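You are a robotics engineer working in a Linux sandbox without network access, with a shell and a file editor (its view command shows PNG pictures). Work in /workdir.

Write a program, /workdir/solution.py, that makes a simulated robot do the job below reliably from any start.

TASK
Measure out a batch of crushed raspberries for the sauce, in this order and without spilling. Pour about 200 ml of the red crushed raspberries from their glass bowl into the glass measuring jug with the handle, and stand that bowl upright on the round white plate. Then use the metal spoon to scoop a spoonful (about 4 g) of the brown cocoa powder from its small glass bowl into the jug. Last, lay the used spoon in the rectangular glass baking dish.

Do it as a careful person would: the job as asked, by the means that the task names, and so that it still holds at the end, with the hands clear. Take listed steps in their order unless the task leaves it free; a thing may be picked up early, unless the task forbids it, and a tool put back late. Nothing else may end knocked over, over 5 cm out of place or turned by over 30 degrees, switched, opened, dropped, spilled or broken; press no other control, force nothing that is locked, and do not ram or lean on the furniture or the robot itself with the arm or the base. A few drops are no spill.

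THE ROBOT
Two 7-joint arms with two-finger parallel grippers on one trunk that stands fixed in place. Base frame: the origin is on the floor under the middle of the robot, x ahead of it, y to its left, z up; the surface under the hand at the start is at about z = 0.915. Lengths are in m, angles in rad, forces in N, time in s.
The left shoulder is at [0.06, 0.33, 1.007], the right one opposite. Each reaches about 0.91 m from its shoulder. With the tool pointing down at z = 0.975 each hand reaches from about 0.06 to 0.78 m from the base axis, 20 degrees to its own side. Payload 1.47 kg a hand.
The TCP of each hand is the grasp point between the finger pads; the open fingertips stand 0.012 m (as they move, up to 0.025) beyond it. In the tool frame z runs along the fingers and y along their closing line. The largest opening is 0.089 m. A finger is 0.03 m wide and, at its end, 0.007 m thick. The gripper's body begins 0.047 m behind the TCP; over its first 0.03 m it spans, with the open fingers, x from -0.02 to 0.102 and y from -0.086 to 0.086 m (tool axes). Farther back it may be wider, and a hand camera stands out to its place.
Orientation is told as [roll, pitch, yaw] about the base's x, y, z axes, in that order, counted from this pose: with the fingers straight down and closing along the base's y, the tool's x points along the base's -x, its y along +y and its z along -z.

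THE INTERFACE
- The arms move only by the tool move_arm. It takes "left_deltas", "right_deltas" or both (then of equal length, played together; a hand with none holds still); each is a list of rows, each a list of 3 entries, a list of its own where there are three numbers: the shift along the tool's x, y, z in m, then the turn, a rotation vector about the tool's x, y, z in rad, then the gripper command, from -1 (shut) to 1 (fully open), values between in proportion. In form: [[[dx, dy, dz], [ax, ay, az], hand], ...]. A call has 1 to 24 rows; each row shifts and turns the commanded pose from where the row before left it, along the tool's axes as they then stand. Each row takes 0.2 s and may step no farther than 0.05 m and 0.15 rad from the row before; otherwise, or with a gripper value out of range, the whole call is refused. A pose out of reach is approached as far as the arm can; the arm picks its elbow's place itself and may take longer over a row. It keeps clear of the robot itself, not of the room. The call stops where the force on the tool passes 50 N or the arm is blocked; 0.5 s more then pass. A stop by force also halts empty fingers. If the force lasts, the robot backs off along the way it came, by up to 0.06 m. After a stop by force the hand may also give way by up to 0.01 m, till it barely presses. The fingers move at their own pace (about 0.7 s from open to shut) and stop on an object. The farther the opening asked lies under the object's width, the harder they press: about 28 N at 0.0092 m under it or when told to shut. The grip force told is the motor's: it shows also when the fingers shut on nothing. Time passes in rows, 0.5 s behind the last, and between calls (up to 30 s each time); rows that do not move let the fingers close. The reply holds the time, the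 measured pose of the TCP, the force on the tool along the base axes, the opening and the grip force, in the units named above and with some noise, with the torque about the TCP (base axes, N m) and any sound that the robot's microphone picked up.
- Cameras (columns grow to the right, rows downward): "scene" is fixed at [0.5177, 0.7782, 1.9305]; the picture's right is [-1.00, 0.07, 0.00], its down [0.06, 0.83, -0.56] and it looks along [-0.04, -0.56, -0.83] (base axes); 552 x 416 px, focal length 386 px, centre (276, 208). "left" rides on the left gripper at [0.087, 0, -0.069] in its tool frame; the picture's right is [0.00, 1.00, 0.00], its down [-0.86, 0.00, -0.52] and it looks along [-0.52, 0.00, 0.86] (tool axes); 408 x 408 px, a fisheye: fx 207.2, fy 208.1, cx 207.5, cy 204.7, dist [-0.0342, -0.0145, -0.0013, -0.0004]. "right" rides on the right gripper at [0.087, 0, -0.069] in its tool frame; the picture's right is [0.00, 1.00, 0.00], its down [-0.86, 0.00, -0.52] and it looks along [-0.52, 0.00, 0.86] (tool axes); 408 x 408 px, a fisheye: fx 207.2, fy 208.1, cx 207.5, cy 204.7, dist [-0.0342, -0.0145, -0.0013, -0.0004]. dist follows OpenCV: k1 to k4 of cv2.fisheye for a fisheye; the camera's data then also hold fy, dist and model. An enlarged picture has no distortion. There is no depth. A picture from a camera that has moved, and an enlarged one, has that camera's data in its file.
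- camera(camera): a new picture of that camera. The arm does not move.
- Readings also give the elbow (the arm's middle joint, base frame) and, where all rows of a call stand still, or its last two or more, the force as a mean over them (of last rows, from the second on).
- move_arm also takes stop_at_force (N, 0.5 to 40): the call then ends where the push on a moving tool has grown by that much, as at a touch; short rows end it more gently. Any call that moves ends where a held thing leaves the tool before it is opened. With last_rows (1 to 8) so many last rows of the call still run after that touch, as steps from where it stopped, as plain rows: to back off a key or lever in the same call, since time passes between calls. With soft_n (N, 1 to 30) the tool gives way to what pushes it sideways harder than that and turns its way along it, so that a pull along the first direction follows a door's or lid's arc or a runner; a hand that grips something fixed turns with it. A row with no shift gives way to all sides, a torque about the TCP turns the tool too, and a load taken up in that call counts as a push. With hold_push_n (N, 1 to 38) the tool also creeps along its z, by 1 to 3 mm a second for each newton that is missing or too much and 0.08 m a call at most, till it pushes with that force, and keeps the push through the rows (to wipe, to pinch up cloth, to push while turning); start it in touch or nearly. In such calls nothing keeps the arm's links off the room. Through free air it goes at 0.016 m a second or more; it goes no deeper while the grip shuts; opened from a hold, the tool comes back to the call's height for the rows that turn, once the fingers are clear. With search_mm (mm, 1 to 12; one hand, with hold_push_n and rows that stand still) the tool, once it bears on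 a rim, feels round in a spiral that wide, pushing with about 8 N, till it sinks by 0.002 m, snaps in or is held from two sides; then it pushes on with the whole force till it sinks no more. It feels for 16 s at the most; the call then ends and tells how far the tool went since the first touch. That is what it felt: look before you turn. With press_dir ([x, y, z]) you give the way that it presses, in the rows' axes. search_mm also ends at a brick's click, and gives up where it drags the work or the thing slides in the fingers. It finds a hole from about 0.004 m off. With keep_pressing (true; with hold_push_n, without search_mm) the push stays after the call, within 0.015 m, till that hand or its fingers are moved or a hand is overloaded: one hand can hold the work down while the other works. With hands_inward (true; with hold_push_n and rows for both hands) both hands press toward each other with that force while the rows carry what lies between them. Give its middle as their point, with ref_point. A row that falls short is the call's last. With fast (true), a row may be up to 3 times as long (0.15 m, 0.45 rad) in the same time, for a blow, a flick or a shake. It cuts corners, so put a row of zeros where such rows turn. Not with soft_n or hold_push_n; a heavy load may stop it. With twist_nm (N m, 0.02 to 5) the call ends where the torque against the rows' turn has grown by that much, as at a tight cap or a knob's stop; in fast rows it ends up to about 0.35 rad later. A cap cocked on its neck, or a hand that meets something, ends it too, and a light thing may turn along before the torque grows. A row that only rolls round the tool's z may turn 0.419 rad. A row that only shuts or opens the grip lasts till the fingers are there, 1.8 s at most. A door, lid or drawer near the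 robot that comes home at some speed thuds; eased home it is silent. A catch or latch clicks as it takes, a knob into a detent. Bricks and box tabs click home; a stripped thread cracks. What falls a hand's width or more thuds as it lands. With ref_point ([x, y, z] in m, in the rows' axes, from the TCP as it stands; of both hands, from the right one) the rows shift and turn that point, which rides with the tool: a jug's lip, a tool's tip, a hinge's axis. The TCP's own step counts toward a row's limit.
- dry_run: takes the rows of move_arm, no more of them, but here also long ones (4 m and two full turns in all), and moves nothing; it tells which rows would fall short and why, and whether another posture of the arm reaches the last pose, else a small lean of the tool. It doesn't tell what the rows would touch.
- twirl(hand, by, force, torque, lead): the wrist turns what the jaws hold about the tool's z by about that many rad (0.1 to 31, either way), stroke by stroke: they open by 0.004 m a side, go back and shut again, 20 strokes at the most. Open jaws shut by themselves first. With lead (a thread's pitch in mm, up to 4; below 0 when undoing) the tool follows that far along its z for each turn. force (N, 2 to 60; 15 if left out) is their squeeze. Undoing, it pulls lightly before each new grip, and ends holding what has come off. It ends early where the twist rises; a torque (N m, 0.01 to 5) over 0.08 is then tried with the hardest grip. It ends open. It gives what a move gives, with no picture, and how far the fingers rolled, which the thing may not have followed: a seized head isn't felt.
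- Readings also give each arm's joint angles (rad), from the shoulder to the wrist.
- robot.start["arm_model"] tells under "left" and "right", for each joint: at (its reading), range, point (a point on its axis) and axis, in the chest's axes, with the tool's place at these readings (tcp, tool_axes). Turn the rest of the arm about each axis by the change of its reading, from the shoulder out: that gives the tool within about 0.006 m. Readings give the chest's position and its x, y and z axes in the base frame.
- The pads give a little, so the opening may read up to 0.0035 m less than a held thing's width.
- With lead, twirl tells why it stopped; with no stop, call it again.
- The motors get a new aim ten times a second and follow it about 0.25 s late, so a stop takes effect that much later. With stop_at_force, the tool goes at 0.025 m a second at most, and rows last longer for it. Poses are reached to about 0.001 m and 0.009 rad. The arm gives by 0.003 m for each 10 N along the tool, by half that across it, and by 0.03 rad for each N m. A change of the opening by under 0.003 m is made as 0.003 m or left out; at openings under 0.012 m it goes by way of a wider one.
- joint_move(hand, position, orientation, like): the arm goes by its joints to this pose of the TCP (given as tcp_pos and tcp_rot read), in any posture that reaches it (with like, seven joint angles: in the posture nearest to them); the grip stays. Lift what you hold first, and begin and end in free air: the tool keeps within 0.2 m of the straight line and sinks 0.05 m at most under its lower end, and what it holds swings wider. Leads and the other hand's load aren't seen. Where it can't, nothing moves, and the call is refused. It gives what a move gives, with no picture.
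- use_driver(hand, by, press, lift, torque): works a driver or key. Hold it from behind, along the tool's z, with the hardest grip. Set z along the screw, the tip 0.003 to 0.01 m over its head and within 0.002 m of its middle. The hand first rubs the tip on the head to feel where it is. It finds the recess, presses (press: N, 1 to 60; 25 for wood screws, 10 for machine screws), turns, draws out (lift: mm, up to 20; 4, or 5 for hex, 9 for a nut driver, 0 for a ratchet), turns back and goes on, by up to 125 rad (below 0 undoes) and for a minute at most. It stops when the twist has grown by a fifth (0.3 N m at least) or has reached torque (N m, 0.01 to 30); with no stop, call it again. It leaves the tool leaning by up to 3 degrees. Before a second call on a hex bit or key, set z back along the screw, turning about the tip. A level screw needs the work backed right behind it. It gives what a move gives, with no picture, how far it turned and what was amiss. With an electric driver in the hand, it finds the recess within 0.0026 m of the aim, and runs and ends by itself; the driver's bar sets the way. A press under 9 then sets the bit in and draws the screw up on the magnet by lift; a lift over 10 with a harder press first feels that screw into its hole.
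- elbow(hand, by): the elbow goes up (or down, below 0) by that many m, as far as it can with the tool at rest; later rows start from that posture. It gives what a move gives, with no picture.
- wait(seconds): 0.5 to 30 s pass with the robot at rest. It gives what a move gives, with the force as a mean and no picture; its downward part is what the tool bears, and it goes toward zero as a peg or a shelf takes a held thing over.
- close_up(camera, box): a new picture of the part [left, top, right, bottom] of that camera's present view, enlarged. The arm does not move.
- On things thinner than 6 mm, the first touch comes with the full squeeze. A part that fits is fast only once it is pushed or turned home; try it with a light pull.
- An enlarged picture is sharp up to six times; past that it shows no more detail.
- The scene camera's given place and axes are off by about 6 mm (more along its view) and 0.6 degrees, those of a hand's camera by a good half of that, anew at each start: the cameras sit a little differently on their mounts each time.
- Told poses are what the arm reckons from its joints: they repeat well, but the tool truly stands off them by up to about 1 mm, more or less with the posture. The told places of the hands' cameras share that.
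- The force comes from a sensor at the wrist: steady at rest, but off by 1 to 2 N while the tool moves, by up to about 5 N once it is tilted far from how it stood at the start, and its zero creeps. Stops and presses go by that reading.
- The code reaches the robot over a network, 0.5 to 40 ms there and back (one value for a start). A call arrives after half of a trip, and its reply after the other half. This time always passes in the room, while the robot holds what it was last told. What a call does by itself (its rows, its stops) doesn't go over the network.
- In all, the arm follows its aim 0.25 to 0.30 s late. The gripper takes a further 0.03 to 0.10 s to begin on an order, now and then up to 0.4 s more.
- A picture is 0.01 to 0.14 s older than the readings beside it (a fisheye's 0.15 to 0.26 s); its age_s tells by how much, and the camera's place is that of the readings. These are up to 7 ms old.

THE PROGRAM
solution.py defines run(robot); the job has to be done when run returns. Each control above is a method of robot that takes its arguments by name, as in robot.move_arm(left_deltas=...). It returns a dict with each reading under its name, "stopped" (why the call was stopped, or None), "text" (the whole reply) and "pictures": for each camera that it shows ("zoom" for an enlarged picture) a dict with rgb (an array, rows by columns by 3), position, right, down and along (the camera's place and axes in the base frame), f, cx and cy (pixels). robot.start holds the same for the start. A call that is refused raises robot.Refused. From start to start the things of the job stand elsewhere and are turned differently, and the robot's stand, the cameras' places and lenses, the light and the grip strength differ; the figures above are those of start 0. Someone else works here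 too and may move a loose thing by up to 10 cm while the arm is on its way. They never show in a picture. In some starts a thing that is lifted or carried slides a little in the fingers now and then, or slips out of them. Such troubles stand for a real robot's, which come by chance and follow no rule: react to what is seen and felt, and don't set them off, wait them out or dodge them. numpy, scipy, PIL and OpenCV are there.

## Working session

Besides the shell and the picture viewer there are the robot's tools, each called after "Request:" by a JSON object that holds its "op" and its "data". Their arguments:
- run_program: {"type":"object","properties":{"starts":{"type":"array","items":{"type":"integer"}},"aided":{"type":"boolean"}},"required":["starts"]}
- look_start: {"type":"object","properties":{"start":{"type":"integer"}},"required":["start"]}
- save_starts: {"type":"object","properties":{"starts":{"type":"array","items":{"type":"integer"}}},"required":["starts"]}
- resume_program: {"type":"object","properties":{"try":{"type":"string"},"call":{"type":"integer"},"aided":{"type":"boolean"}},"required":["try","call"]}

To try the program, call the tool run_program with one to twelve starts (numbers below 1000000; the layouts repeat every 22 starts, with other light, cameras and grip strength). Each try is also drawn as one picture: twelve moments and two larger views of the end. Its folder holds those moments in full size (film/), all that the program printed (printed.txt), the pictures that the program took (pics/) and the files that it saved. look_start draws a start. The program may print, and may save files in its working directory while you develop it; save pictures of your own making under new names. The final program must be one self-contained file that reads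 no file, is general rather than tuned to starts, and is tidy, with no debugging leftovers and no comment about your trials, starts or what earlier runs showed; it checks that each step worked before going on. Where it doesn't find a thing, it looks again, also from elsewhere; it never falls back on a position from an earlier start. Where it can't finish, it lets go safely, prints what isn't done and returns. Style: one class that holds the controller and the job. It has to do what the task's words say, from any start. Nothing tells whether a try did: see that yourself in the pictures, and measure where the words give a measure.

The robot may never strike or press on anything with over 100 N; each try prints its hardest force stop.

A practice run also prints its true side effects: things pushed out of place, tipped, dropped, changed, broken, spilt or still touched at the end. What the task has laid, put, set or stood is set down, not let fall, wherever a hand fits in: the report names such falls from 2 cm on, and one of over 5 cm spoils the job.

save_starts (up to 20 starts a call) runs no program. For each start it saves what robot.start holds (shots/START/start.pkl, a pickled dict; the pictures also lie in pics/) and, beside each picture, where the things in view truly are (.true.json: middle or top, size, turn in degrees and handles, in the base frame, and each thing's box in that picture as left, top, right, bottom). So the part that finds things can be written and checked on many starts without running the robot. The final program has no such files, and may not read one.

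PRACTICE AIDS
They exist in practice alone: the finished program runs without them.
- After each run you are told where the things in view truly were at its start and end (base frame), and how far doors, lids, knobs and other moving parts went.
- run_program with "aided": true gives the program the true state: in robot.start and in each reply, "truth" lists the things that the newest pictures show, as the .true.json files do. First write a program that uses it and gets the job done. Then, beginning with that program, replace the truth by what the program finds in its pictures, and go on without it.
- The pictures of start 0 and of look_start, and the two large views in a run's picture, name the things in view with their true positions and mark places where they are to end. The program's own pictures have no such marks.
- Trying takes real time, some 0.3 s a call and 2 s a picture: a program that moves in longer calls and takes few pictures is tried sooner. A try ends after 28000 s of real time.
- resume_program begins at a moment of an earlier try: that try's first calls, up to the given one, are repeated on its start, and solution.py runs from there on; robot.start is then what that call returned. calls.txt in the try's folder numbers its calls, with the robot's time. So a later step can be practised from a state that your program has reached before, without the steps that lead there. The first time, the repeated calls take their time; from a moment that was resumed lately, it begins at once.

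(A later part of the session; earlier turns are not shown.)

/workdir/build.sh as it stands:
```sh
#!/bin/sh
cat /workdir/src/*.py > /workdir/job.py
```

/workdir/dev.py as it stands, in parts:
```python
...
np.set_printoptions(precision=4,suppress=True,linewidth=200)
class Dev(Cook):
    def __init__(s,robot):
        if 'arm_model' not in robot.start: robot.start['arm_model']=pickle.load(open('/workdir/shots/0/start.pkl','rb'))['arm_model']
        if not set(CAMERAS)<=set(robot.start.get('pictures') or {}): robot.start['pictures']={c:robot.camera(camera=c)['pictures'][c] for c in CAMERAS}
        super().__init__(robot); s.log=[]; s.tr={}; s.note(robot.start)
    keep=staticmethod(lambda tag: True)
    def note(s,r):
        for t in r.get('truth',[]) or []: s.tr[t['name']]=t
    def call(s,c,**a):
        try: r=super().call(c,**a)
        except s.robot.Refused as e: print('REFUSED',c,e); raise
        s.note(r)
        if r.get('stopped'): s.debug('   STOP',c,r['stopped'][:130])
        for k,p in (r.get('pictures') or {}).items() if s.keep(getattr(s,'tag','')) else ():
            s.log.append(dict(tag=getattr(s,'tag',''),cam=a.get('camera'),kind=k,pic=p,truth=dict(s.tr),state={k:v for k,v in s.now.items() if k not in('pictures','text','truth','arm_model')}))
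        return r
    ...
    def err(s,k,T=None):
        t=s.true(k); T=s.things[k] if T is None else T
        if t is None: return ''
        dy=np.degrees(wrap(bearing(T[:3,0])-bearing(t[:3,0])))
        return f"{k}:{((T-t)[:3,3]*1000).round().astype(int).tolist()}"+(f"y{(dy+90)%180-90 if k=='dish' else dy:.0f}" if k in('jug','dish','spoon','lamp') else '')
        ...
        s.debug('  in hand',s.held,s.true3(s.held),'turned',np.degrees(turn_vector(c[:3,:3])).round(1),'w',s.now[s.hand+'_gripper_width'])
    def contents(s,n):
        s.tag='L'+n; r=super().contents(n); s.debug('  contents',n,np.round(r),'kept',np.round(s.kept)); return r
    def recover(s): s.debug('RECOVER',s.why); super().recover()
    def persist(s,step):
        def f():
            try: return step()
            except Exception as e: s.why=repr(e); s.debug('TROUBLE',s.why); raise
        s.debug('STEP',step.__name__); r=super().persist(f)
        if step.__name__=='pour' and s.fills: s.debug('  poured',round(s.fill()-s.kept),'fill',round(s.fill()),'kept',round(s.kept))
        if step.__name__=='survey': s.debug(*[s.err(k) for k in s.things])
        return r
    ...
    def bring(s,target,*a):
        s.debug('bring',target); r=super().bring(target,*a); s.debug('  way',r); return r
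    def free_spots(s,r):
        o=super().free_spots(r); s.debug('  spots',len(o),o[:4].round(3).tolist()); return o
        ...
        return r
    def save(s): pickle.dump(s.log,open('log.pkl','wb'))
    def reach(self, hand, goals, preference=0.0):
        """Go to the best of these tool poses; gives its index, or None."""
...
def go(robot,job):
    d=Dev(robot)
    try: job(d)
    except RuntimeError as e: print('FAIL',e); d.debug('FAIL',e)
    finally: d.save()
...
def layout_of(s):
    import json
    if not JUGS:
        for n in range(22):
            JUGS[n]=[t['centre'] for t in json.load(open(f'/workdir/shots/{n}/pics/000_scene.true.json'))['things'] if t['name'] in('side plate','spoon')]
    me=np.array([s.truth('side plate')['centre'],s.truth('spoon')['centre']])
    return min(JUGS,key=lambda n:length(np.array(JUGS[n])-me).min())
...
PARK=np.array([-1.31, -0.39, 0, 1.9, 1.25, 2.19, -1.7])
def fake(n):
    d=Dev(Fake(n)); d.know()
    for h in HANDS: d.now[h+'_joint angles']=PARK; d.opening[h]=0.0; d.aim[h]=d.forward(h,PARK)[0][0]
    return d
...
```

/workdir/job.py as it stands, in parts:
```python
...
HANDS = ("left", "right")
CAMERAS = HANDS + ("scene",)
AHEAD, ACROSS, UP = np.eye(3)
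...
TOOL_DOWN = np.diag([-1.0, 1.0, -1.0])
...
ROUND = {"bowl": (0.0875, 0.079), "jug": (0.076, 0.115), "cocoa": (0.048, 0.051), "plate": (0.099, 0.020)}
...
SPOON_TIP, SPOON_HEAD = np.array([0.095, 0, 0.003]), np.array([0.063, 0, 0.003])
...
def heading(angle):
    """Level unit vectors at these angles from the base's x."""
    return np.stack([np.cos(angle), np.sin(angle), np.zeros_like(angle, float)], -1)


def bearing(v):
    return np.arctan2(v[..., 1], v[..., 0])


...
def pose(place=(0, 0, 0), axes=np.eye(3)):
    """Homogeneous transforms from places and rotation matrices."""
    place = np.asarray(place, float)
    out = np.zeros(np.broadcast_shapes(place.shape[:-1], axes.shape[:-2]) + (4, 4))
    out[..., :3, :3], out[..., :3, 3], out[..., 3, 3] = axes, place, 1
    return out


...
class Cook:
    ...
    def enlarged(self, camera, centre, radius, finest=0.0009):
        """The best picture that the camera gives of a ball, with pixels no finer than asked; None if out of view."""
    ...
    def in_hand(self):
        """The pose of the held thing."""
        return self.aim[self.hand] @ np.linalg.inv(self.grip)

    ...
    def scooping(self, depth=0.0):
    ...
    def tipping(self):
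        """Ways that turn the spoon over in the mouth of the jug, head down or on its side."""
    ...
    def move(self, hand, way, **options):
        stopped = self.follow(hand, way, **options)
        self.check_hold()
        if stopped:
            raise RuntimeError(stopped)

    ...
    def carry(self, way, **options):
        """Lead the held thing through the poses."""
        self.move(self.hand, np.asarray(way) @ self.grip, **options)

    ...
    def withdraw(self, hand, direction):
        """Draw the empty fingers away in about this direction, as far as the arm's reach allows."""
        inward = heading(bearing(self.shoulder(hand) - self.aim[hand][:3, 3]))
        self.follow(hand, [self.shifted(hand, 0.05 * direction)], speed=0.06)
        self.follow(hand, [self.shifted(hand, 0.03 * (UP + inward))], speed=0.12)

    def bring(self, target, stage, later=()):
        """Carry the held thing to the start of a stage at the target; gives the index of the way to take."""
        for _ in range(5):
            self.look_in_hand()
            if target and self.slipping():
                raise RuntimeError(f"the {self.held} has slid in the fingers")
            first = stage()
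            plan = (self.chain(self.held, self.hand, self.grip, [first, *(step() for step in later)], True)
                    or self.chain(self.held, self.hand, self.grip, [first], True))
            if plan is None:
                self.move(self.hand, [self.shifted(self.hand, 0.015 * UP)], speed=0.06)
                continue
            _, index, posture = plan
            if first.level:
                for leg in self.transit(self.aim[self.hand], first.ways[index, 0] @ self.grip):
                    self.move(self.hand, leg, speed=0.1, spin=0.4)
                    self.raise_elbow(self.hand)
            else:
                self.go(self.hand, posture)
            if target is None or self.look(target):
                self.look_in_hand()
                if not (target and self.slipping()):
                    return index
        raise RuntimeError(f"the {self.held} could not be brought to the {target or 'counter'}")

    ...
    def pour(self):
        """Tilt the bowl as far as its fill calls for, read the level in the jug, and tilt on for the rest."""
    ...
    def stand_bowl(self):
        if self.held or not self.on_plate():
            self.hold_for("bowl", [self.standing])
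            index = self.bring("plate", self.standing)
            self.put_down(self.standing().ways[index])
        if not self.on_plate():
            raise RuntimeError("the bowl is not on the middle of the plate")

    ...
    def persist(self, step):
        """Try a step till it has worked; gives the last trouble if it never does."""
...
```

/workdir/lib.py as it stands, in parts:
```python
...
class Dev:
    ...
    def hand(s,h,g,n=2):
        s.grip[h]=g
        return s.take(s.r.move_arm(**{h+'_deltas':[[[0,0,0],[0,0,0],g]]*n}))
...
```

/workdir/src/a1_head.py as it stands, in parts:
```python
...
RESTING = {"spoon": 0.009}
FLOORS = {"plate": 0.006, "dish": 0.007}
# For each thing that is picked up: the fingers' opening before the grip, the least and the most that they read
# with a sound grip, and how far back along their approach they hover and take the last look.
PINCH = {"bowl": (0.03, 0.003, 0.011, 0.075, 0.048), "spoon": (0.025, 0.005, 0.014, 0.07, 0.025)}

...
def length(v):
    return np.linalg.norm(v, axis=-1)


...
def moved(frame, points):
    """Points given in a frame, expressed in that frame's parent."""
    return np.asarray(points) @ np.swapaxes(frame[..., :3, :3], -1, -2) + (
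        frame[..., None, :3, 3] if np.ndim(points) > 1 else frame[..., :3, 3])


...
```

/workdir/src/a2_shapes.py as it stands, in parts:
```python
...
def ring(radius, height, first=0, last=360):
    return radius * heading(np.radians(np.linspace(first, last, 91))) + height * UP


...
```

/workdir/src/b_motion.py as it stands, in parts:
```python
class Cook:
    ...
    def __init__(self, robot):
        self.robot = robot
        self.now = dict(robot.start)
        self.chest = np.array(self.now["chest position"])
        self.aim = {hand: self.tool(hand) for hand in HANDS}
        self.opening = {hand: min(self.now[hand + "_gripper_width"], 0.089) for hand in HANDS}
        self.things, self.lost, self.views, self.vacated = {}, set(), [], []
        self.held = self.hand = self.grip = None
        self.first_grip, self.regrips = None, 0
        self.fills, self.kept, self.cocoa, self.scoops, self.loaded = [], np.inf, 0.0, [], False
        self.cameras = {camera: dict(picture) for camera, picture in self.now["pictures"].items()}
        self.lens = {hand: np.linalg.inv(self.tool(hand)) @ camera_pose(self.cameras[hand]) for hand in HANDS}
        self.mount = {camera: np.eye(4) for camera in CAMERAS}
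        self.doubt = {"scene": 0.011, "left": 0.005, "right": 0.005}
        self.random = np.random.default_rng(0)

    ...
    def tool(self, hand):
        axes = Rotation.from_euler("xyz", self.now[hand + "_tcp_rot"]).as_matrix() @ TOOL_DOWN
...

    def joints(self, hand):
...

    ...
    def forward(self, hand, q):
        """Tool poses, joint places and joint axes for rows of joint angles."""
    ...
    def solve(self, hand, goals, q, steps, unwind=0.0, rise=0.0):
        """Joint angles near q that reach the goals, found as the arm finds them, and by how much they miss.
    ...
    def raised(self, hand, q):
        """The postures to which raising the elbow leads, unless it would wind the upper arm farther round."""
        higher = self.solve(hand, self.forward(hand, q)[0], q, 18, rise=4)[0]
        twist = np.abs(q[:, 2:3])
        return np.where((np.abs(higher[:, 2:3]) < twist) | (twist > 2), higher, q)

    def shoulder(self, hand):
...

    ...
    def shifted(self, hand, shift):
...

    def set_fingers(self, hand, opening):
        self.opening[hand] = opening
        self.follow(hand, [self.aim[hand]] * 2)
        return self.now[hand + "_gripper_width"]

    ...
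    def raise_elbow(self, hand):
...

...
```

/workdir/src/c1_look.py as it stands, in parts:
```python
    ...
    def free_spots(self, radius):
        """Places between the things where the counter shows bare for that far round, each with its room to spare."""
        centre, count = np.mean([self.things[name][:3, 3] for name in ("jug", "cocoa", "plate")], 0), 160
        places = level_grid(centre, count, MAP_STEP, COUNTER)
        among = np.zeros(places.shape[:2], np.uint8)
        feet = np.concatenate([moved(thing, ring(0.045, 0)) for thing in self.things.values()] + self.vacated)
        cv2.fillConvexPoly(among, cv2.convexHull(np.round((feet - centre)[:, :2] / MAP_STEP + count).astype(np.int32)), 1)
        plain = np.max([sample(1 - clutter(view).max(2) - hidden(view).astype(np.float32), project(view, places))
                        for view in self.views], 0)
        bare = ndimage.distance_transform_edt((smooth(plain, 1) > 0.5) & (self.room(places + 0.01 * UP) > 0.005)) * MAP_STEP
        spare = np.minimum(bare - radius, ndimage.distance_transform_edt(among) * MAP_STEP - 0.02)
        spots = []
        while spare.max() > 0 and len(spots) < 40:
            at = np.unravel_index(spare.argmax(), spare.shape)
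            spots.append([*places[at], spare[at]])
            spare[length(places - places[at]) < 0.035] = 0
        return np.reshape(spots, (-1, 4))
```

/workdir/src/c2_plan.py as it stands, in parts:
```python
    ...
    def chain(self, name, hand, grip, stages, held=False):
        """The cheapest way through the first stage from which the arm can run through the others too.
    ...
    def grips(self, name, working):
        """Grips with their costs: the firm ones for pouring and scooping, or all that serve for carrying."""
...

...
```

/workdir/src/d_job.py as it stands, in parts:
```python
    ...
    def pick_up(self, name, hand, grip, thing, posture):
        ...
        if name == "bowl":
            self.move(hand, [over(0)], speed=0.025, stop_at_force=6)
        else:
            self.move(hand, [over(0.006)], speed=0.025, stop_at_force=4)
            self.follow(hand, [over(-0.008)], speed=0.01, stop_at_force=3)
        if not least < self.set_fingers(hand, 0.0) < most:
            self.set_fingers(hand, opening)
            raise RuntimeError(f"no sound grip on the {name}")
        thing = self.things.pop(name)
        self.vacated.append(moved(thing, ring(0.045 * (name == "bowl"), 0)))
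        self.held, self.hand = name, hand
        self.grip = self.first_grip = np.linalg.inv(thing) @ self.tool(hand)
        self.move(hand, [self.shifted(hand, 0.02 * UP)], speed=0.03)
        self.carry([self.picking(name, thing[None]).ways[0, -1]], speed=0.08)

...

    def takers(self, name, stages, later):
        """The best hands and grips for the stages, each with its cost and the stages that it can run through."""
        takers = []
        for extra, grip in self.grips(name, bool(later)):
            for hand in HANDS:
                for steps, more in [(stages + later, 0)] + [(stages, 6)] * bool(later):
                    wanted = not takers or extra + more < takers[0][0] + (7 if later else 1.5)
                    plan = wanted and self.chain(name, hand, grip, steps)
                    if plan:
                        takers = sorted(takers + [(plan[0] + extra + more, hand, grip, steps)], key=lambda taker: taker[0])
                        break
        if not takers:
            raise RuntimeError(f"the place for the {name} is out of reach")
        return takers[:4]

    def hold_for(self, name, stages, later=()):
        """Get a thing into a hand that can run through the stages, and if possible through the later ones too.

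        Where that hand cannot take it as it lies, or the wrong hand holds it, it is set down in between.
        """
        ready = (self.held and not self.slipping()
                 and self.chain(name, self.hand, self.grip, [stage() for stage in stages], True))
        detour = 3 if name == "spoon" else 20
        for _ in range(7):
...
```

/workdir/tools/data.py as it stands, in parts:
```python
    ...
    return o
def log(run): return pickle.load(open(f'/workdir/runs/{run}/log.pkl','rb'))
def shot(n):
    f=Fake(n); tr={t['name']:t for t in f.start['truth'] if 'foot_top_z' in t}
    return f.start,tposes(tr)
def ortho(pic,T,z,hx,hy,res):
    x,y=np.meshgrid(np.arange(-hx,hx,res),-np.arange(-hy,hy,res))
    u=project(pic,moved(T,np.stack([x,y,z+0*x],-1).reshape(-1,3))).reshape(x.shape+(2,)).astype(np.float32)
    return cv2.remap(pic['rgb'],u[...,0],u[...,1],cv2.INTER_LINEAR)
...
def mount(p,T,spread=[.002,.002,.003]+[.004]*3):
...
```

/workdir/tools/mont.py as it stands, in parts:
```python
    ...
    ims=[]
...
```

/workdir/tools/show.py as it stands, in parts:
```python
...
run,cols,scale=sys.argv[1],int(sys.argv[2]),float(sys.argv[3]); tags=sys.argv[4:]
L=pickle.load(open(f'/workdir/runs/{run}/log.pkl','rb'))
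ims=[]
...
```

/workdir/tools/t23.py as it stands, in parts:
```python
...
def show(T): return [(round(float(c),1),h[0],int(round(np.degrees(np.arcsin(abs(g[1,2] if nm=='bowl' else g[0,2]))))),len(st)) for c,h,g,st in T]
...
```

```bash
cd /workdir && python - <<'E'
s=open('src/b_motion.py').read()
s=s.replace('''        twist = np.abs(q[:, 2:3])
        return np.where((np.abs(higher[:, 2:3]) < twist) | (twist > 2), higher, q)
''','''        return np.where(np.abs(higher[:, 2:3]) < np.abs(q[:, 2:3]), higher, q)
''')
open('src/b_motion.py','w').write(s)
E
./build.sh; cd tools; cat > sim.py <<'E'
"""Kinematic stand-in: runs the job with perfect vision and my own arm model."""
from data import *
import time
class Sim(Dev):
    verbose=False
    def debug(s,*a):
        if s.verbose: print(*a)
    def setq(s,h,q):
        T=s.forward(h,q)[0][0]; s.now[h+'_joint angles']=q; s.now[h+'_tcp_pos']=T[:3,3]; s.now[h+'_tcp_rot']=Rotation.from_matrix(T[:3,:3]@TOOL_DOWN.T).as_euler('xyz')
    def call(s,c,**a):
        s.calls+=1; s.now['stopped']=None
        if c=='elbow': h=a['hand']; s.setq(h,s.solve(h,s.tool(h)[None],s.joints(h)[None],30,rise=4)[0][0])
        return s.now
    def follow(s,h,way,speed=0.15,spin=0.6,**o):
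        rows=s.rows(h,way,speed,spin); s.calls+=1+len(rows)//24; s.now['clock']+=0.2*len(rows)+0.5
        q=s.joints(h)[None]; stop=None
        if o.get('stop_at_force')==3: rows=rows[:max(1,int(len(rows)*(0.375 if s.held else 0.43)))]; stop='touch'
        for _,g in rows:
            q,miss=s.solve(h,g[None],q,4)
            if miss[0]>0.012: stop='the arm fell short'; s.debug('SHORT',h); s.shorts+=1; break
            s.aim[h]=g
        s.setq(h,q[0]); s.twist=max(s.twist,abs(q[0,2]))
        s.now[h+'_gripper_width']=max(s.opening[h],0.008)
        return stop
    def look(s,n): return True
    def look_round(s): pass
    def look_in_hand(s): pass
    def contents(s,n,c): return [348.] if n=='bowl' else []
    def spoonful(s): s.flip=not s.flip; return 4.0*s.flip
    def true3(s,k): return ''
    def seek(s,n): pass
    def pick_up(s,name,hand,grip,*a): s.picks.append(f"{name[0]}{hand[0].upper()}"); super().pick_up(name,hand,grip,*a)
def sim(n,verbose=False):
    f=fake(n); f.__class__=Sim; d=f; d.verbose=verbose; d.calls=0; d.shorts=0; d.flip=False; d.picks=[]; d.twist=0; d.why=''
    d.views=[dict(d.cameras[c],doubt=0.005) for c in CAMERAS]
    for h in HANDS: d.setq(h,PARK)
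    return d
if __name__=='__main__':
    v='-v' in sys.argv
    for n in [int(a) for a in sys.argv[1:] if a!='-v']:
        d=sim(n,v); t=time.process_time(); res=[]
        for step in (d.pour,d.stand_bowl,d.add_cocoa,d.lay_spoon):
            r=d.persist(step)
            if r: res.append((step.__name__,r)); break
        print(n,' '.join(d.picks),res,d.why,f"calls {d.calls} clock {d.now['clock']:.0f} shorts {d.shorts} twist {d.twist:.1f} cpu {time.process_time()-t:.0f}",flush=True)
E
export OMP_NUM_THREADS=1; (timeout 550 python sim.py 0 1 2 3 4 5 6 7 8 9 10 > /tmp/a.txt 2>&1 &  timeout 550 python sim.py 11 12 13 14 15 16 17 18 19 20 > /tmp/b.txt 2>&1; wait); cat /tmp/a.txt /tmp/b.txt
```

```text
0 bL sR sL []  calls 75 clock 144 shorts 0 twist 1.2 cpu 10
1 bL sR sR []  calls 73 clock 140 shorts 0 twist 0.9 cpu 6
2 bL sR []  calls 52 clock 100 shorts 0 twist 1.3 cpu 7
3 bL sR sR sL []  calls 91 clock 162 shorts 0 twist 1.1 cpu 11
4 bL sR sL []  calls 73 clock 141 shorts 0 twist 1.0 cpu 10
5 bR bR sR []  calls 80 clock 152 shorts 0 twist 1.0 cpu 7
6 bR bR sR sR []  calls 95 clock 177 shorts 0 twist 1.0 cpu 9
7 bR bL sR sR []  calls 96 clock 180 shorts 0 twist 1.3 cpu 9
8 bR sR []  calls 56 clock 116 shorts 0 twist 1.0 cpu 6
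9 bL sR []  calls 55 clock 108 shorts 0 twist 1.3 cpu 4
10 bR sR sR []  calls 74 clock 138 shorts 0 twist 0.9 cpu 7
11 bR bR sR sR []  calls 90 clock 179 shorts 0 twist 1.2 cpu 9
12 bL sR []  calls 53 clock 102 shorts 0 twist 1.1 cpu 7
13 bL sR sR []  calls 72 clock 140 shorts 0 twist 1.1 cpu 8
14 bR [('stand_bowl', 'the arm fell short')] RuntimeError('the arm fell short') calls 36 clock 41 shorts 5 twist 1.0 cpu 7
15 bL sR sL []  calls 73 clock 139 shorts 0 twist 1.1 cpu 9
16 bL bL sR sL []  calls 88 clock 169 shorts 0 twist 1.2 cpu 11
17 bR sR sR []  calls 78 clock 142 shorts 0 twist 0.9 cpu 7
18 bL sR []  calls 59 clock 111 shorts 0 twist 1.2 cpu 5
19 bR [('stand_bowl', 'the arm fell short')] RuntimeError('the arm fell short') calls 38 clock 44 shorts 4 twist 1.1 cpu 9
20 bR sR []  calls 58 clock 116 shorts 0 twist 0.8 cpu 7
```

```bash
cd /workdir/tools; export OMP_NUM_THREADS=1; python - <<'E' 2>&1 | cut -c1-220 | head -40
from sim import *
import traceback
for n in (14,19):
    d=sim(n,True); d.pour()
    try: d.stand_bowl()
    except RuntimeError: print(''.join(traceback.format_exc().splitlines(True)[-9:])); print(d.joints(d.hand),d.aim[d.hand][:3,3],d.things['plate'][:3,3])
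E
```

```text
takers [(6.0, 'right', [-0.29, 0.0, -0.96], 1), (6.1, 'right', [-0.29, 0.0, -0.96], 1), (6.3, 'left', [-0.29, 0.0, -0.96], 1), (7.0, 'left', [-0.29, 0.0, -0.96], 1)] 0.6s
pick bowl right tool z [-0.29  0.   -0.96] x [ 0. -1.  0.] yaw 150.0
  picked bowl 0.008 0.1 
bring jug
  way 20
takers [(2.1, 'left', [-0.29, 0.21, -0.94], 1), (2.5, 'left', [-0.29, -0.21, -0.94], 1), (2.6, 'left', [-0.27, 0.37, -0.89], 1), (2.7, 'left', [-0.27, -0.37, -0.89], 1)] 0.4s
  spots 18 [[0.622, -0.404, 0.915, 0.06], [0.619, -0.368, 0.915, 0.05], [0.622, -0.332, 0.915, 0.042], [0.592, -0.425, 0.915, 0.039]]
bring None
  File "/workdir/job.py", line 1259, in hold_for
    self.put_down(resting.ways[self.bring(None, lambda: resting)])
                               ~~~~~~~~~~^^^^^^^^^^^^^^^^^^^^^^^
  File "/workdir/dev.py", line 92, in bring
    s.debug('bring',target); r=super().bring(target,*a); s.debug('  way',r); return r
                               ~~~~~~~~~~~~~^^^^^^^^^^^
  File "/workdir/job.py", line 1225, in bring
    raise RuntimeError(f"the {self.held} could not be brought to the {target or 'counter'}")
RuntimeError: the bowl could not be brought to the counter

[ 0.9443  0.6276 -0.097   0.4585 -0.2645  2.1377  0.2052] [0.4478 0.0423 1.2037] [0.873 0.065 0.915]
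takers [(6.0, 'right', [-0.29, 0.0, -0.96], 1), (6.1, 'right', [-0.29, 0.0, -0.96], 1), (7.0, 'left', [-0.29, 0.0, -0.96], 1), (7.0, 'left', [-0.29, 0.0, -0.96], 1)] 0.5s
pick bowl right tool z [-0.29  0.   -0.96] x [ 0. -1.  0.] yaw 165.0
  picked bowl 0.008 0.2 
bring jug
  way 21
takers [(8.1, 'left', [-0.23, -0.62, -0.75], 1), (8.1, 'left', [-0.23, 0.62, -0.75], 1), (10.4, 'left', [-0.2, 0.72, -0.66], 1), (10.5, 'left', [-0.2, -0.72, -0.66], 1)] 0.8s
  spots 4 [[0.62, 0.359, 0.915, 0.017], [0.563, -0.31, 0.915, 0.007], [0.656, 0.341, 0.915, 0.003], [0.596, -0.295, 0.915, 0.002]]
bring None
  File "/workdir/job.py", line 1259, in hold_for
    self.put_down(resting.ways[self.bring(None, lambda: resting)])
                               ~~~~~~~~~~^^^^^^^^^^^^^^^^^^^^^^^
  File "/workdir/dev.py", line 92, in bring
    s.debug('bring',target); r=super().bring(target,*a); s.debug('  way',r); return r
                               ~~~~~~~~~~~~~^^^^^^^^^^^
  File "/workdir/job.py", line 1225, in bring
    raise RuntimeError(f"the {self.held} could not be brought to the {target or 'counter'}")
RuntimeError: the bowl could not be brought to the counter

[ 0.8124  0.0587  0.0838  1.3118 -0.3077  1.7946  0.0455] [ 0.4075 -0.022   1.2037] [0.897 0.005 0.915]
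```

```bash
cd /workdir && cat > tools/ed.py <<'E'
def sub(path,old,new):
    path='/workdir/'+path
    s=open(path).read(); assert s.count(old)==1,(path,old[:60],s.count(old)); open(path,'w').write(s.replace(old,new))
def cut(path,start,end,new):
    path='/workdir/'+path
    s=open(path).read(); a=s.index(start); b=s.index(end,a) if end else len(s); open(path,'w').write(s[:a]+new+s[b:])
A='src/a1_head.py'; A2='src/a2_shapes.py'; B='src/b_motion.py'; C1='src/c1_look.py'; C2='src/c2_plan.py'; D='src/d_job.py'
E
cd tools && python - <<'E'
from ed import *
cut(D,'    def takers(','    def hold_for(','''    def takers(self, name, stages, later):
        """The best grips of each hand for the stages, each with its cost and the stages that it can run through."""
        takers = []
        for hand in HANDS:
            own = []
            for extra, grip in self.grips(name, bool(later)):
                for steps, more in [(stages + later, 0)] + [(stages, 6)] * bool(later):
                    wanted = not own or extra + more < own[0][0] + (7 if later else 1.5)
                    plan = wanted and self.chain(name, hand, grip, steps)
                    if plan:
                        own = sorted(own + [(plan[0] + extra + more, hand, grip, steps)], key=lambda taker: taker[0])
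                        break
            takers += own[:3]
        if not takers:
            raise RuntimeError(f"the place for the {name} is out of reach")
        return sorted(takers, key=lambda taker: taker[0])

''')
sub(C1,'''        feet = np.concatenate([moved(thing, ring(0.045, 0)) for thing in self.things.values()] + self.vacated)
''','''        feet = np.concatenate([moved(thing, ring(0.045, 0)) for thing in [*self.things.values(), *self.vacated.values()]])
''')
sub(C1,'''                        for view in self.views], 0)
''','''                        for view in self.views], 0)
        for name, thing in self.vacated.items():
            plain[length(moved(np.linalg.inv(thing), places)[..., :2] / FOOTPRINTS[name]) < 1] = 1
''')
sub(D,'''        thing = self.things.pop(name)
        self.vacated.append(moved(thing, ring(0.045 * (name == "bowl"), 0)))
''','''        thing = self.things.pop(name)
        self.vacated.setdefault(name, thing)
''')
sub(B,"self.things, self.lost, self.views, self.vacated = {}, set(), [], []","self.things, self.vacated, self.lost, self.views = {}, {}, set(), []")
sub(A,'''FLOORS = {"plate": 0.006, "dish": 0.007}
''','''FLOORS = {"plate": 0.006, "dish": 0.007}
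# Half the length and width of the patch of counter that a thing leaves bare.
FOOTPRINTS = {"bowl": (0.105, 0.105), "spoon": (0.12, 0.04)}
''')
E
cd ..; ./build.sh; cd tools; export OMP_NUM_THREADS=1; (timeout 550 python sim.py 0 3 5 6 7 10 > /tmp/a.txt 2>&1 &  timeout 550 python sim.py 11 14 16 19 13 17 > /tmp/b.txt 2>&1; wait); cat /tmp/a.txt /tmp/b.txt
```

```text
0 bL sR sL []  calls 76 clock 143 shorts 0 twist 1.2 cpu 8
3 bL sR sR sL []  calls 98 clock 169 shorts 0 twist 1.1 cpu 9
5 bR bR sR []  calls 80 clock 153 shorts 0 twist 1.0 cpu 7
6 bR bR sR sR []  calls 95 clock 177 shorts 0 twist 1.0 cpu 9
7 bR bL sR sR []  calls 95 clock 177 shorts 0 twist 1.0 cpu 9
10 bR sR sR []  calls 75 clock 140 shorts 0 twist 0.9 cpu 7
11 bR bR sR sR []  calls 97 clock 183 shorts 0 twist 1.1 cpu 7
14 bR bL sR []  calls 76 clock 140 shorts 0 twist 1.0 cpu 6
16 bL bL sR sL []  calls 96 clock 174 shorts 0 twist 1.2 cpu 9
19 bR bL sR []  calls 77 clock 143 shorts 0 twist 1.2 cpu 7
13 bL sR sR []  calls 73 clock 142 shorts 0 twist 1.1 cpu 8
17 bR sR sR []  calls 79 clock 145 shorts 0 twist 0.9 cpu 7
```

```bash
cd /workdir/tools && python - <<'E'
from ed import *
sub(D,'''                self.move(self.hand, [self.shifted(self.hand, 0.015 * UP)], speed=0.06)
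                continue
''','''                self.move(self.hand, [self.shifted(self.hand, 0.012 * (UP + self.inward(self.hand)))], speed=0.06)
                self.raise_elbow(self.hand)
                continue
''')
sub(D,'''        inward = heading(bearing(self.shoulder(hand) - self.aim[hand][:3, 3]))
''','')
sub(D,"0.03 * (UP + inward))]","0.03 * (UP + self.inward(hand)))]")
sub(B,'''    def set_fingers(''','''    def inward(self, hand):
        """The level direction from the tool to its shoulder."""
        return heading(bearing(self.shoulder(hand) - self.aim[hand][:3, 3]))

    def set_fingers(''')
sub('dev.py',"s.log.append(dict(","s.put(dict(")
sub('dev.py',"    def save(s): pickle.dump(s.log,open('log.pkl','wb'))\n",'''    def put(s,e):
        e['mount']=s.mount.get(e['cam']); e['own']=dict(things=dict(s.things),held=s.held,hand=s.hand,grip=s.grip,aim=dict(s.aim),opening=dict(s.opening))
        with open('log.stream','ab') as f: pickle.dump(e,f)
    def save(s): s.debug('END wall',round(time.time()-T0),'cpu',round(time.process_time()))
    def brown_area(s):
        s.tag='brown'; r=super().brown_area(); s.debug('  brown',round(float(r),2)); return r
''')
sub('dev.py',"class Dev(Cook):","T0=time.time()\nclass Dev(Cook):")
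sub('dev.py','''    def contents(s,n):
        s.tag='L'+n; r=super().contents(n);''','''    def contents(s,n,c):
        s.tag='L'+n; r=super().contents(n,c);''')
sub('dev.py',"s.debug('STEP',step.__name__)","s.debug('STEP',step.__name__,'wall',round(time.time()-T0))")
sub('tools/data.py',"def log(run): return pickle.load(open(f'/workdir/runs/{run}/log.pkl','rb'))",'''def log(run):
    if os.path.exists(f'/workdir/runs/{run}/log.pkl'): return pickle.load(open(f'/workdir/runs/{run}/log.pkl','rb'))
    out=[]
    with open(f'/workdir/runs/{run}/log.stream','rb') as f:
        while True:
            try: out.append(pickle.load(f))
            except EOFError: return out''')
sub('tools/show.py',"L=pickle.load(open(f'/workdir/runs/{run}/log.pkl','rb'))","from data import log; L=log(run)")
E
cd ..; ./build.sh; cat > solution.py <<'E'
import sys; sys.path.insert(0,'/workdir')
from dev import *
def run(robot): go(robot,job)
def job(d):
    n=layout_of(d); depth=(0,-0.004,0,-0.008)[n%4]
    if d.persist(d.survey): return
    def scoop():
        d.hold_for("spoon",[d.scooping,d.tipping],[d.laying])
        i=d.bring("cocoa",d.scooping,[d.tipping,d.laying])
        d.debug('scoop',depth,i); d.tag='before'; d.enlarged(d.hand,moved(d.things['cocoa'],0.03*UP),0.07)
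        d.carry(d.scooping(depth).ways[i],speed=0.03,spin=0.35)
        d.debug('  scooped',d.true3('spoon'),d.err('cocoa')); d.look_in_hand(); d.brown_area()
        i=d.bring("jug",d.tipping,[d.laying]); d.brown_area()
        d.tag='side'; d.enlarged('scene',moved(d.in_hand(),SPOON_HEAD),0.05,0.0002)
        J=d.things['jug']; spots=d.free_spots(0.05); spots=spots[np.argsort(length(spots[:,:3]-J[:3,3]))]
        ROUND['jug2']=(0.1,0.115); d.things['jug2']=J
        try:
            for spot in spots[:12]:
                d.things['jug']=pose(spot[:3]-0.03*UP)
                if d.chain('spoon',d.hand,d.grip,[d.tipping()],True): break
            way=d.tipping().ways[d.bring(None,d.tipping)]; d.brown_area()
        finally: d.things['jug']=d.things.pop('jug2')
        d.carry(way[:-1],speed=0.05,spin=0.5); d.call('wait',seconds=2); d.carry([way[-1],way[0]],speed=0.05,spin=0.6)
        d.look_in_hand(); d.brown_area()
    for step in (scoop,d.lay_spoon):
        r=d.persist(step)
        if r: print('FAIL',r); return
E
cd tools; python sim.py 2
```

```text
2 bL sR []  calls 52 clock 100 shorts 0 twist 1.3 cpu 7
```

Request:
{"op": "run_program", "data": {"starts": [220,221,222,223,225,226,228,230,231,234,235,239], "aided": true}}

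```text
start 220: the program ran to its end; ended at 452 s after 324 calls; force stops 0; side effects: none; picture: runs/031_start220/film.png
truly, at the start (base frame, m): empty glass bowl middle [0.483, 0.183, 0.955], turned 89.0 degrees; glass measuring jug middle [0.384, -0.058, 0.972], turned 85.0 degrees; side plate middle [0.758, 0.149, 0.925], turned 93.0 degrees; spoon middle [0.477, -0.284, 0.924], turned -81.0 degrees; small bowl of cocoa middle [0.631, -0.032, 0.94], turned -6.0 degrees; glass baking dish middle [0.478, 0.482, 0.941], turned -4.0 degrees
truly, at the end (base frame, m): empty glass bowl middle [0.483, 0.183, 0.955], turned 89.0 degrees; glass measuring jug middle [0.384, -0.058, 0.972], turned 85.0 degrees; side plate middle [0.758, 0.149, 0.925], turned 93.0 degrees; spoon middle [0.477, -0.284, 0.924], turned -81.0 degrees; small bowl of cocoa middle [0.631, -0.032, 0.94], turned -6.0 degrees; glass baking dish middle [0.478, 0.482, 0.941], turned -4.0 degrees; rechargeable work lamp middle [0.775, -0.363, 1.146], turned 90.0 degrees; dish cloth middle [0.823, -0.138, 0.918], its own corners [[0.934, -0.252, 0.92], [0.939, -0.034, 0.918], [0.719, -0.028, 0.918], [0.714, -0.246, 0.918]], 100% lying open
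truly, parts that move: work lamp button slides from 0 (shut) to 2 (open) mm: -0 at the start, -0 to -0 on the way, -0 at the end; bowl drawer slides from 0 (shut) to 390 (open) mm: 0 at the start, 0 to 0 on the way, 0 at the end
FAIL the spoon is out of sight

start 221: the program ran to its end; ended at 455 s after 353 calls; force stops 0; side effects: none; picture: runs/031_start221/film.png
truly, at the start (base frame, m): empty glass bowl middle [0.507, 0.059, 0.955], turned 4.0 degrees; glass measuring jug middle [0.468, -0.173, 0.972], turned -1.0 degrees; side plate middle [0.883, 0.161, 0.925], turned -174.0 degrees; spoon middle [0.644, -0.429, 0.924], turned 126.0 degrees; small bowl of cocoa middle [0.675, -0.16, 0.94], turned -51.0 degrees; glass baking dish middle [0.543, 0.387, 0.941], turned -73.0 degrees
truly, at the end (base frame, m): empty glass bowl middle [0.507, 0.059, 0.955], turned 4.0 degrees; glass measuring jug middle [0.468, -0.173, 0.972], turned -1.0 degrees; side plate middle [0.883, 0.161, 0.925], turned -174.0 degrees; spoon middle [0.643, -0.441, 0.924], turned 127.0 degrees; small bowl of cocoa middle [0.675, -0.16, 0.94], turned -51.0 degrees; glass baking dish middle [0.543, 0.387, 0.941], turned -73.0 degrees; rechargeable work lamp middle [0.825, -0.513, 1.146], turned 90.0 degrees; work lamp button middle [0.895, -0.535, 0.935], slid to -0.0 (shut 0.0, open 0.002); dish cloth middle [0.873, -0.288, 0.918], its own corners [[0.984, -0.402, 0.92], [0.989, -0.184, 0.918], [0.769, -0.178, 0.918], [0.764, -0.396, 0.918]], 100% lying open
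truly, parts that move: work lamp button slides from 0 (shut) to 2 (open) mm: -0 at the start, -0 to -0 on the way, -0 at the end; bowl drawer slides from 0 (shut) to 390 (open) mm: 0 at the start, 0 to 0 on the way, 0 at the end
FAIL the spoon is out of sight

start 222: the program ran to its end; ended at 190 s after 167 calls; force stops 0; side effects: something was spilt; picture: runs/031_start222/film.png
truly, at the start (base frame, m): empty glass bowl middle [0.308, 0.099, 0.955], turned 15.0 degrees; glass measuring jug middle [0.38, -0.127, 0.972], turned 90.0 degrees; side plate middle [0.746, 0.011, 0.925], turned 175.0 degrees; spoon middle [0.492, -0.349, 0.924], turned 58.0 degrees; small bowl of cocoa middle [0.532, -0.118, 0.94], turned -100.0 degrees; glass baking dish middle [0.561, 0.39, 0.941], turned 174.0 degrees
truly, at the end (base frame, m): empty glass bowl middle [0.308, 0.099, 0.955], turned 15.0 degrees; glass measuring jug middle [0.38, -0.127, 0.972], turned 90.0 degrees; side plate middle [0.746, 0.011, 0.925], turned 175.0 degrees; spoon middle [0.503, 0.394, 0.929], turned 38.0 degrees; small bowl of cocoa middle [0.532, -0.118, 0.94], turned -100.0 degrees; glass baking dish middle [0.561, 0.39, 0.941], turned 174.0 degrees; rechargeable work lamp middle [0.675, -0.463, 1.146], turned 90.0 degrees
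truly, parts that move: work lamp button slides from 0 (shut) to 2 (open) mm: -0 at the start, -0 to -0 on the way, -0 at the end

start 223: the program ran to its end; ended at 270 s after 232 calls; force stops 0; side effects: none; picture: runs/031_start223/film.png
truly, at the start (base frame, m): empty glass bowl middle [0.45, 0.15, 0.955], turned 90.0 degrees; glass measuring jug middle [0.43, -0.077, 0.972], turned 90.0 degrees; side plate middle [0.754, 0.044, 0.925], turned -91.0 degrees; spoon middle [0.389, -0.3, 0.924], turned 19.0 degrees; small bowl of cocoa middle [0.582, -0.139, 0.94], turned -165.0 degrees; glass baking dish middle [0.608, 0.399, 0.941], turned -174.0 degrees
truly, at the end (base frame, m): empty glass bowl middle [0.45, 0.15, 0.955], turned 90.0 degrees; glass measuring jug middle [0.43, -0.077, 0.972], turned 90.0 degrees; side plate middle [0.754, 0.044, 0.925], turned -91.0 degrees; spoon middle [0.626, 0.374, 0.929], turned -28.0 degrees; small bowl of cocoa middle [0.582, -0.139, 0.94], turned -165.0 degrees; glass baking dish middle [0.608, 0.399, 0.941], turned -174.0 degrees
truly, parts that move: work lamp button slides from 0 (shut) to 2 (open) mm: -0 at the start, -0 to -0 on the way, -0 at the end

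start 225: the program ran to its end; ended at 147 s after 120 calls; force stops 0; side effects: none; picture: runs/031_start225/film.png
truly, at the start (base frame, m): empty glass bowl middle [0.45, 0.019, 0.955], turned 7.0 degrees; glass measuring jug middle [0.534, -0.229, 0.972], turned -10.0 degrees; side plate middle [0.856, -0.019, 0.925], turned 54.0 degrees; spoon middle [0.441, -0.442, 0.924], turned -125.0 degrees; small bowl of cocoa middle [0.647, -0.392, 0.94], turned 10.0 degrees; glass baking dish middle [0.54, 0.294, 0.941], turned -2.0 degrees
truly, at the end (base frame, m): empty glass bowl middle [0.45, 0.019, 0.955], turned 7.0 degrees; glass measuring jug middle [0.534, -0.229, 0.972], turned -10.0 degrees; side plate middle [0.856, -0.019, 0.925], turned 54.0 degrees; spoon middle [0.562, 0.289, 0.929], turned -2.0 degrees; small bowl of cocoa middle [0.647, -0.392, 0.94], turned 10.0 degrees; glass baking dish middle [0.54, 0.294, 0.941], turned -2.0 degrees
truly, parts that move: work lamp button slides from 0 (shut) to 2 (open) mm: -0 at the start, -0 to -0 on the way, -0 at the end; bowl drawer slides from 0 (shut) to 390 (open) mm: 0 at the start, 0 to 0 on the way, 0 at the end; baking drawer slides from 0 (shut) to 390 (open) mm: 0 at the start, 0 to 0 on the way, 0 at the end

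start 226: the program ran to its end; ended at 308 s after 252 calls; force stops 0; side effects: something was spilt; picture: runs/031_start226/film.png
truly, at the start (base frame, m): empty glass bowl middle [0.55, 0.05, 0.955], turned 90.0 degrees; glass measuring jug middle [0.53, -0.177, 0.972], turned 90.0 degrees; side plate middle [0.885, -0.006, 0.925], turned -6.0 degrees; spoon middle [0.531, -0.486, 0.924], turned 176.0 degrees; small bowl of cocoa middle [0.701, -0.149, 0.94], turned -2.0 degrees; glass baking dish middle [0.64, 0.285, 0.941], turned -179.0 degrees
truly, at the end (base frame, m): empty glass bowl middle [0.55, 0.05, 0.955], turned 90.0 degrees; glass measuring jug middle [0.53, -0.177, 0.972], turned 90.0 degrees; side plate middle [0.885, -0.006, 0.925], turned -6.0 degrees; spoon middle [0.639, 0.28, 0.929], turned 17.0 degrees; small bowl of cocoa middle [0.701, -0.149, 0.94], turned -2.0 degrees; glass baking dish middle [0.64, 0.285, 0.941], turned -179.0 degrees
truly, parts that move: bowl drawer slides from 0 (shut) to 390 (open) mm: 0 at the start, 0 to 0 on the way, 0 at the end; work lamp button slides from 0 (shut) to 2 (open) mm: -0 at the start, -0 to -0 on the way, -0 at the end; baking drawer slides from 0 (shut) to 390 (open) mm: 0 at the start, 0 to 0 on the way, 0 at the end

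start 228: the program ran to its end; ended at 210 s after 181 calls; force stops 0; side effects: something was spilt; picture: runs/031_start228/film.png
truly, at the start (base frame, m): empty glass bowl middle [0.55, 0.05, 0.955], turned 90.0 degrees; glass measuring jug middle [0.463, -0.261, 0.972], turned -120.0 degrees; side plate middle [0.806, 0.001, 0.925], turned 91.0 degrees; spoon middle [0.628, -0.439, 0.924], turned -89.0 degrees; small bowl of cocoa middle [0.685, -0.254, 0.94], turned -82.0 degrees; glass baking dish middle [0.491, 0.365, 0.941], turned 88.0 degrees
truly, at the end (base frame, m): empty glass bowl middle [0.55, 0.05, 0.955], turned 90.0 degrees; glass measuring jug middle [0.463, -0.261, 0.972], turned -120.0 degrees; side plate middle [0.806, 0.001, 0.925], turned 91.0 degrees; spoon middle [0.486, 0.368, 0.929], turned 88.0 degrees; small bowl of cocoa middle [0.685, -0.254, 0.94], turned -82.0 degrees; glass baking dish middle [0.491, 0.365, 0.941], turned 88.0 degrees
truly, parts that move: work lamp button slides from 0 (shut) to 2 (open) mm: -0 at the start, -0 to -0 on the way, -0 at the end; bowl drawer slides from 0 (shut) to 390 (open) mm: 0 at the start, 0 to 0 on the way, 0 at the end; baking drawer slides from 0 (shut) to 390 (open) mm: 0 at the start, 0 to 0 on the way, 0 at the end

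start 230: the program ran to its end; ended at 684 s after 523 calls; force stops 0; side effects: none; picture: runs/031_start230/film.png
truly, at the start (base frame, m): empty glass bowl middle [0.495, -0.354, 0.955], turned 45.0 degrees; glass measuring jug middle [0.32, -0.5, 0.972], turned 45.0 degrees; side plate middle [0.643, -0.516, 0.925], turned 45.0 degrees; spoon middle [0.13, -0.618, 0.924], turned -162.0 degrees; small bowl of cocoa middle [0.451, -0.583, 0.94], turned -45.0 degrees; glass baking dish middle [0.707, -0.212, 0.941], turned 135.0 degrees
truly, at the end (base frame, m): empty glass bowl middle [0.495, -0.354, 0.955], turned 45.0 degrees; glass measuring jug middle [0.32, -0.5, 0.972], turned 45.0 degrees; side plate middle [0.643, -0.516, 0.925], turned 45.0 degrees; spoon middle [0.188, -0.655, 0.924], turned -162.0 degrees; small bowl of cocoa middle [0.451, -0.583, 0.94], turned -45.0 degrees; glass baking dish middle [0.707, -0.212, 0.941], turned 135.0 degrees; bowl drawer middle [0.275, -0.636, 0.778], slid to 0.0 (shut 0.0, open 0.39); rechargeable work lamp middle [0.29, -0.946, 1.146], turned 45.0 degrees; dish cloth middle [0.484, -0.821, 0.918], its own corners [[0.482, -0.98, 0.92], [0.639, -0.83, 0.918], [0.488, -0.67, 0.918], [0.331, -0.82, 0.918]], 100% lying open; colander middle [0.622, 0.481, 0.992], turned 45.0 degrees
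truly, parts that move: bowl drawer slides from 0 (shut) to 390 (open) mm: 0 at the start, 0 to 0 on the way, 0 at the end; work lamp button slides from 0 (shut) to 2 (open) mm: -0 at the start, -0 to -0 on the way, -0 at the end
FAIL the spoon is out of sight

start 231: the program ran to its end; ended at 648 s after 429 calls; force stops 0; side effects: none; picture: runs/031_start231/film.png
truly, at the start (base frame, m): empty glass bowl middle [0.582, 0.059, 0.955], turned -106.0 degrees; glass measuring jug middle [0.53, -0.177, 0.972], turned 90.0 degrees; side plate middle [0.905, -0.021, 0.925], turned 143.0 degrees; spoon middle [0.591, -0.357, 0.924], turned 173.0 degrees; small bowl of cocoa middle [0.689, -0.204, 0.94], turned -73.0 degrees; glass baking dish middle [0.588, 0.409, 0.941], turned 97.0 degrees
truly, at the end (base frame, m): empty glass bowl middle [0.582, 0.059, 0.955], turned -106.0 degrees; glass measuring jug middle [0.53, -0.177, 0.972], turned 90.0 degrees; side plate middle [0.905, -0.021, 0.925], turned 143.0 degrees; spoon middle [0.591, -0.357, 0.924], turned 173.0 degrees; small bowl of cocoa middle [0.689, -0.204, 0.94], turned -73.0 degrees; glass baking dish middle [0.588, 0.409, 0.941], turned 97.0 degrees; rechargeable work lamp middle [0.825, -0.513, 1.146], turned 90.0 degrees; dish cloth middle [0.873, -0.288, 0.918], its own corners [[0.984, -0.402, 0.92], [0.989, -0.184, 0.918], [0.769, -0.178, 0.918], [0.764, -0.396, 0.918]], 100% lying open; work lamp button middle [0.895, -0.535, 0.935], slid to -0.0 (shut 0.0, open 0.002)
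truly, parts that move: work lamp button slides from 0 (shut) to 2 (open) mm: -0 at the start, -0 to -0 on the way, -0 at the end; bowl drawer slides from 0 (shut) to 390 (open) mm: 0 at the start, 0 to 0 on the way, 0 at the end
FAIL the spoon is out of sight

start 234: the program ran to its end; ended at 171 s after 150 calls; force stops 0; side effects: spilled 3 ml or g; something was spilt; picture: runs/031_start234/film.png
truly, at the start (base frame, m): empty glass bowl middle [0.55, 0.1, 0.955], turned 90.0 degrees; glass measuring jug middle [0.53, -0.127, 0.972], turned 90.0 degrees; side plate middle [0.873, 0.065, 0.925], turned 106.0 degrees; spoon middle [0.466, -0.412, 0.924], turned 85.0 degrees; small bowl of cocoa middle [0.671, -0.116, 0.94], turned 87.0 degrees; glass baking dish middle [0.603, 0.37, 0.941], turned -7.0 degrees
truly, at the end (base frame, m): empty glass bowl middle [0.55, 0.1, 0.955], turned 90.0 degrees; glass measuring jug middle [0.53, -0.127, 0.972], turned 90.0 degrees; side plate middle [0.873, 0.065, 0.925], turned 106.0 degrees; spoon middle [0.598, 0.368, 0.929], turned -9.0 degrees; small bowl of cocoa middle [0.671, -0.116, 0.94], turned 87.0 degrees; glass baking dish middle [0.603, 0.37, 0.941], turned -7.0 degrees
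truly, parts that move: work lamp button slides from 0 (shut) to 2 (open) mm: -0 at the start, -0 to -0 on the way, -0 at the end; bowl drawer slides from 0 (shut) to 390 (open) mm: 0 at the start, 0 to 0 on the way, 0 at the end; baking drawer slides from 0 (shut) to 390 (open) mm: 0 at the start, 0 to 0 on the way, 0 at the end

start 235: the program ran to its end; ended at 184 s after 150 calls; force stops 0; side effects: none; picture: runs/031_start235/film.png
truly, at the start (base frame, m): empty glass bowl middle [0.45, 0.15, 0.955], turned 90.0 degrees; glass measuring jug middle [0.43, -0.077, 0.972], turned 90.0 degrees; side plate middle [0.798, 0.103, 0.925], turned 3.0 degrees; spoon middle [0.48, -0.379, 0.924], turned 108.0 degrees; small bowl of cocoa middle [0.587, -0.072, 0.94], turned -148.0 degrees; glass baking dish middle [0.636, 0.408, 0.941], turned -4.0 degrees
truly, at the end (base frame, m): empty glass bowl middle [0.45, 0.15, 0.955], turned 90.0 degrees; glass measuring jug middle [0.43, -0.077, 0.972], turned 90.0 degrees; side plate middle [0.798, 0.103, 0.925], turned 3.0 degrees; spoon middle [0.637, 0.402, 0.929], turned 11.0 degrees; small bowl of cocoa middle [0.587, -0.072, 0.94], turned -148.0 degrees; glass baking dish middle [0.636, 0.408, 0.941], turned -4.0 degrees
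truly, parts that move: work lamp button slides from 0 (shut) to 2 (open) mm: -0 at the start, -0 to -0 on the way, -0 at the end

start 239: the program ran to its end; ended at 162 s after 146 calls; force stops 0; side effects: none; picture: runs/031_start239/film.png
truly, at the start (base frame, m): empty glass bowl middle [0.61, 0.074, 0.955], turned 7.0 degrees; glass measuring jug middle [0.497, -0.133, 0.972], turned -9.0 degrees; side plate middle [0.897, 0.005, 0.925], turned 165.0 degrees; spoon middle [0.597, -0.384, 0.924], turned 22.0 degrees; small bowl of cocoa middle [0.7, -0.13, 0.94], turned -180.0 degrees; glass baking dish middle [0.618, 0.348, 0.941], turned -8.0 degrees
truly, at the end (base frame, m): empty glass bowl middle [0.61, 0.074, 0.955], turned 7.0 degrees; glass measuring jug middle [0.497, -0.133, 0.972], turned -9.0 degrees; side plate middle [0.897, 0.005, 0.925], turned 165.0 degrees; spoon middle [0.561, 0.347, 0.929], turned 38.0 degrees; small bowl of cocoa middle [0.7, -0.13, 0.94], turned -180.0 degrees; glass baking dish middle [0.618, 0.348, 0.941], turned -8.0 degrees
truly, parts that move: bowl drawer slides from 0 (shut) to 390 (open) mm: 0 at the start, 0 to 0 on the way, 0 at the end; work lamp button slides from 0 (shut) to 2 (open) mm: -0 at the start, -0 to -0 on the way, -0 at the end; baking drawer slides from 0 (shut) to 390 (open) mm: 0 at the start, 0 to 0 on the way, 0 at the end
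```

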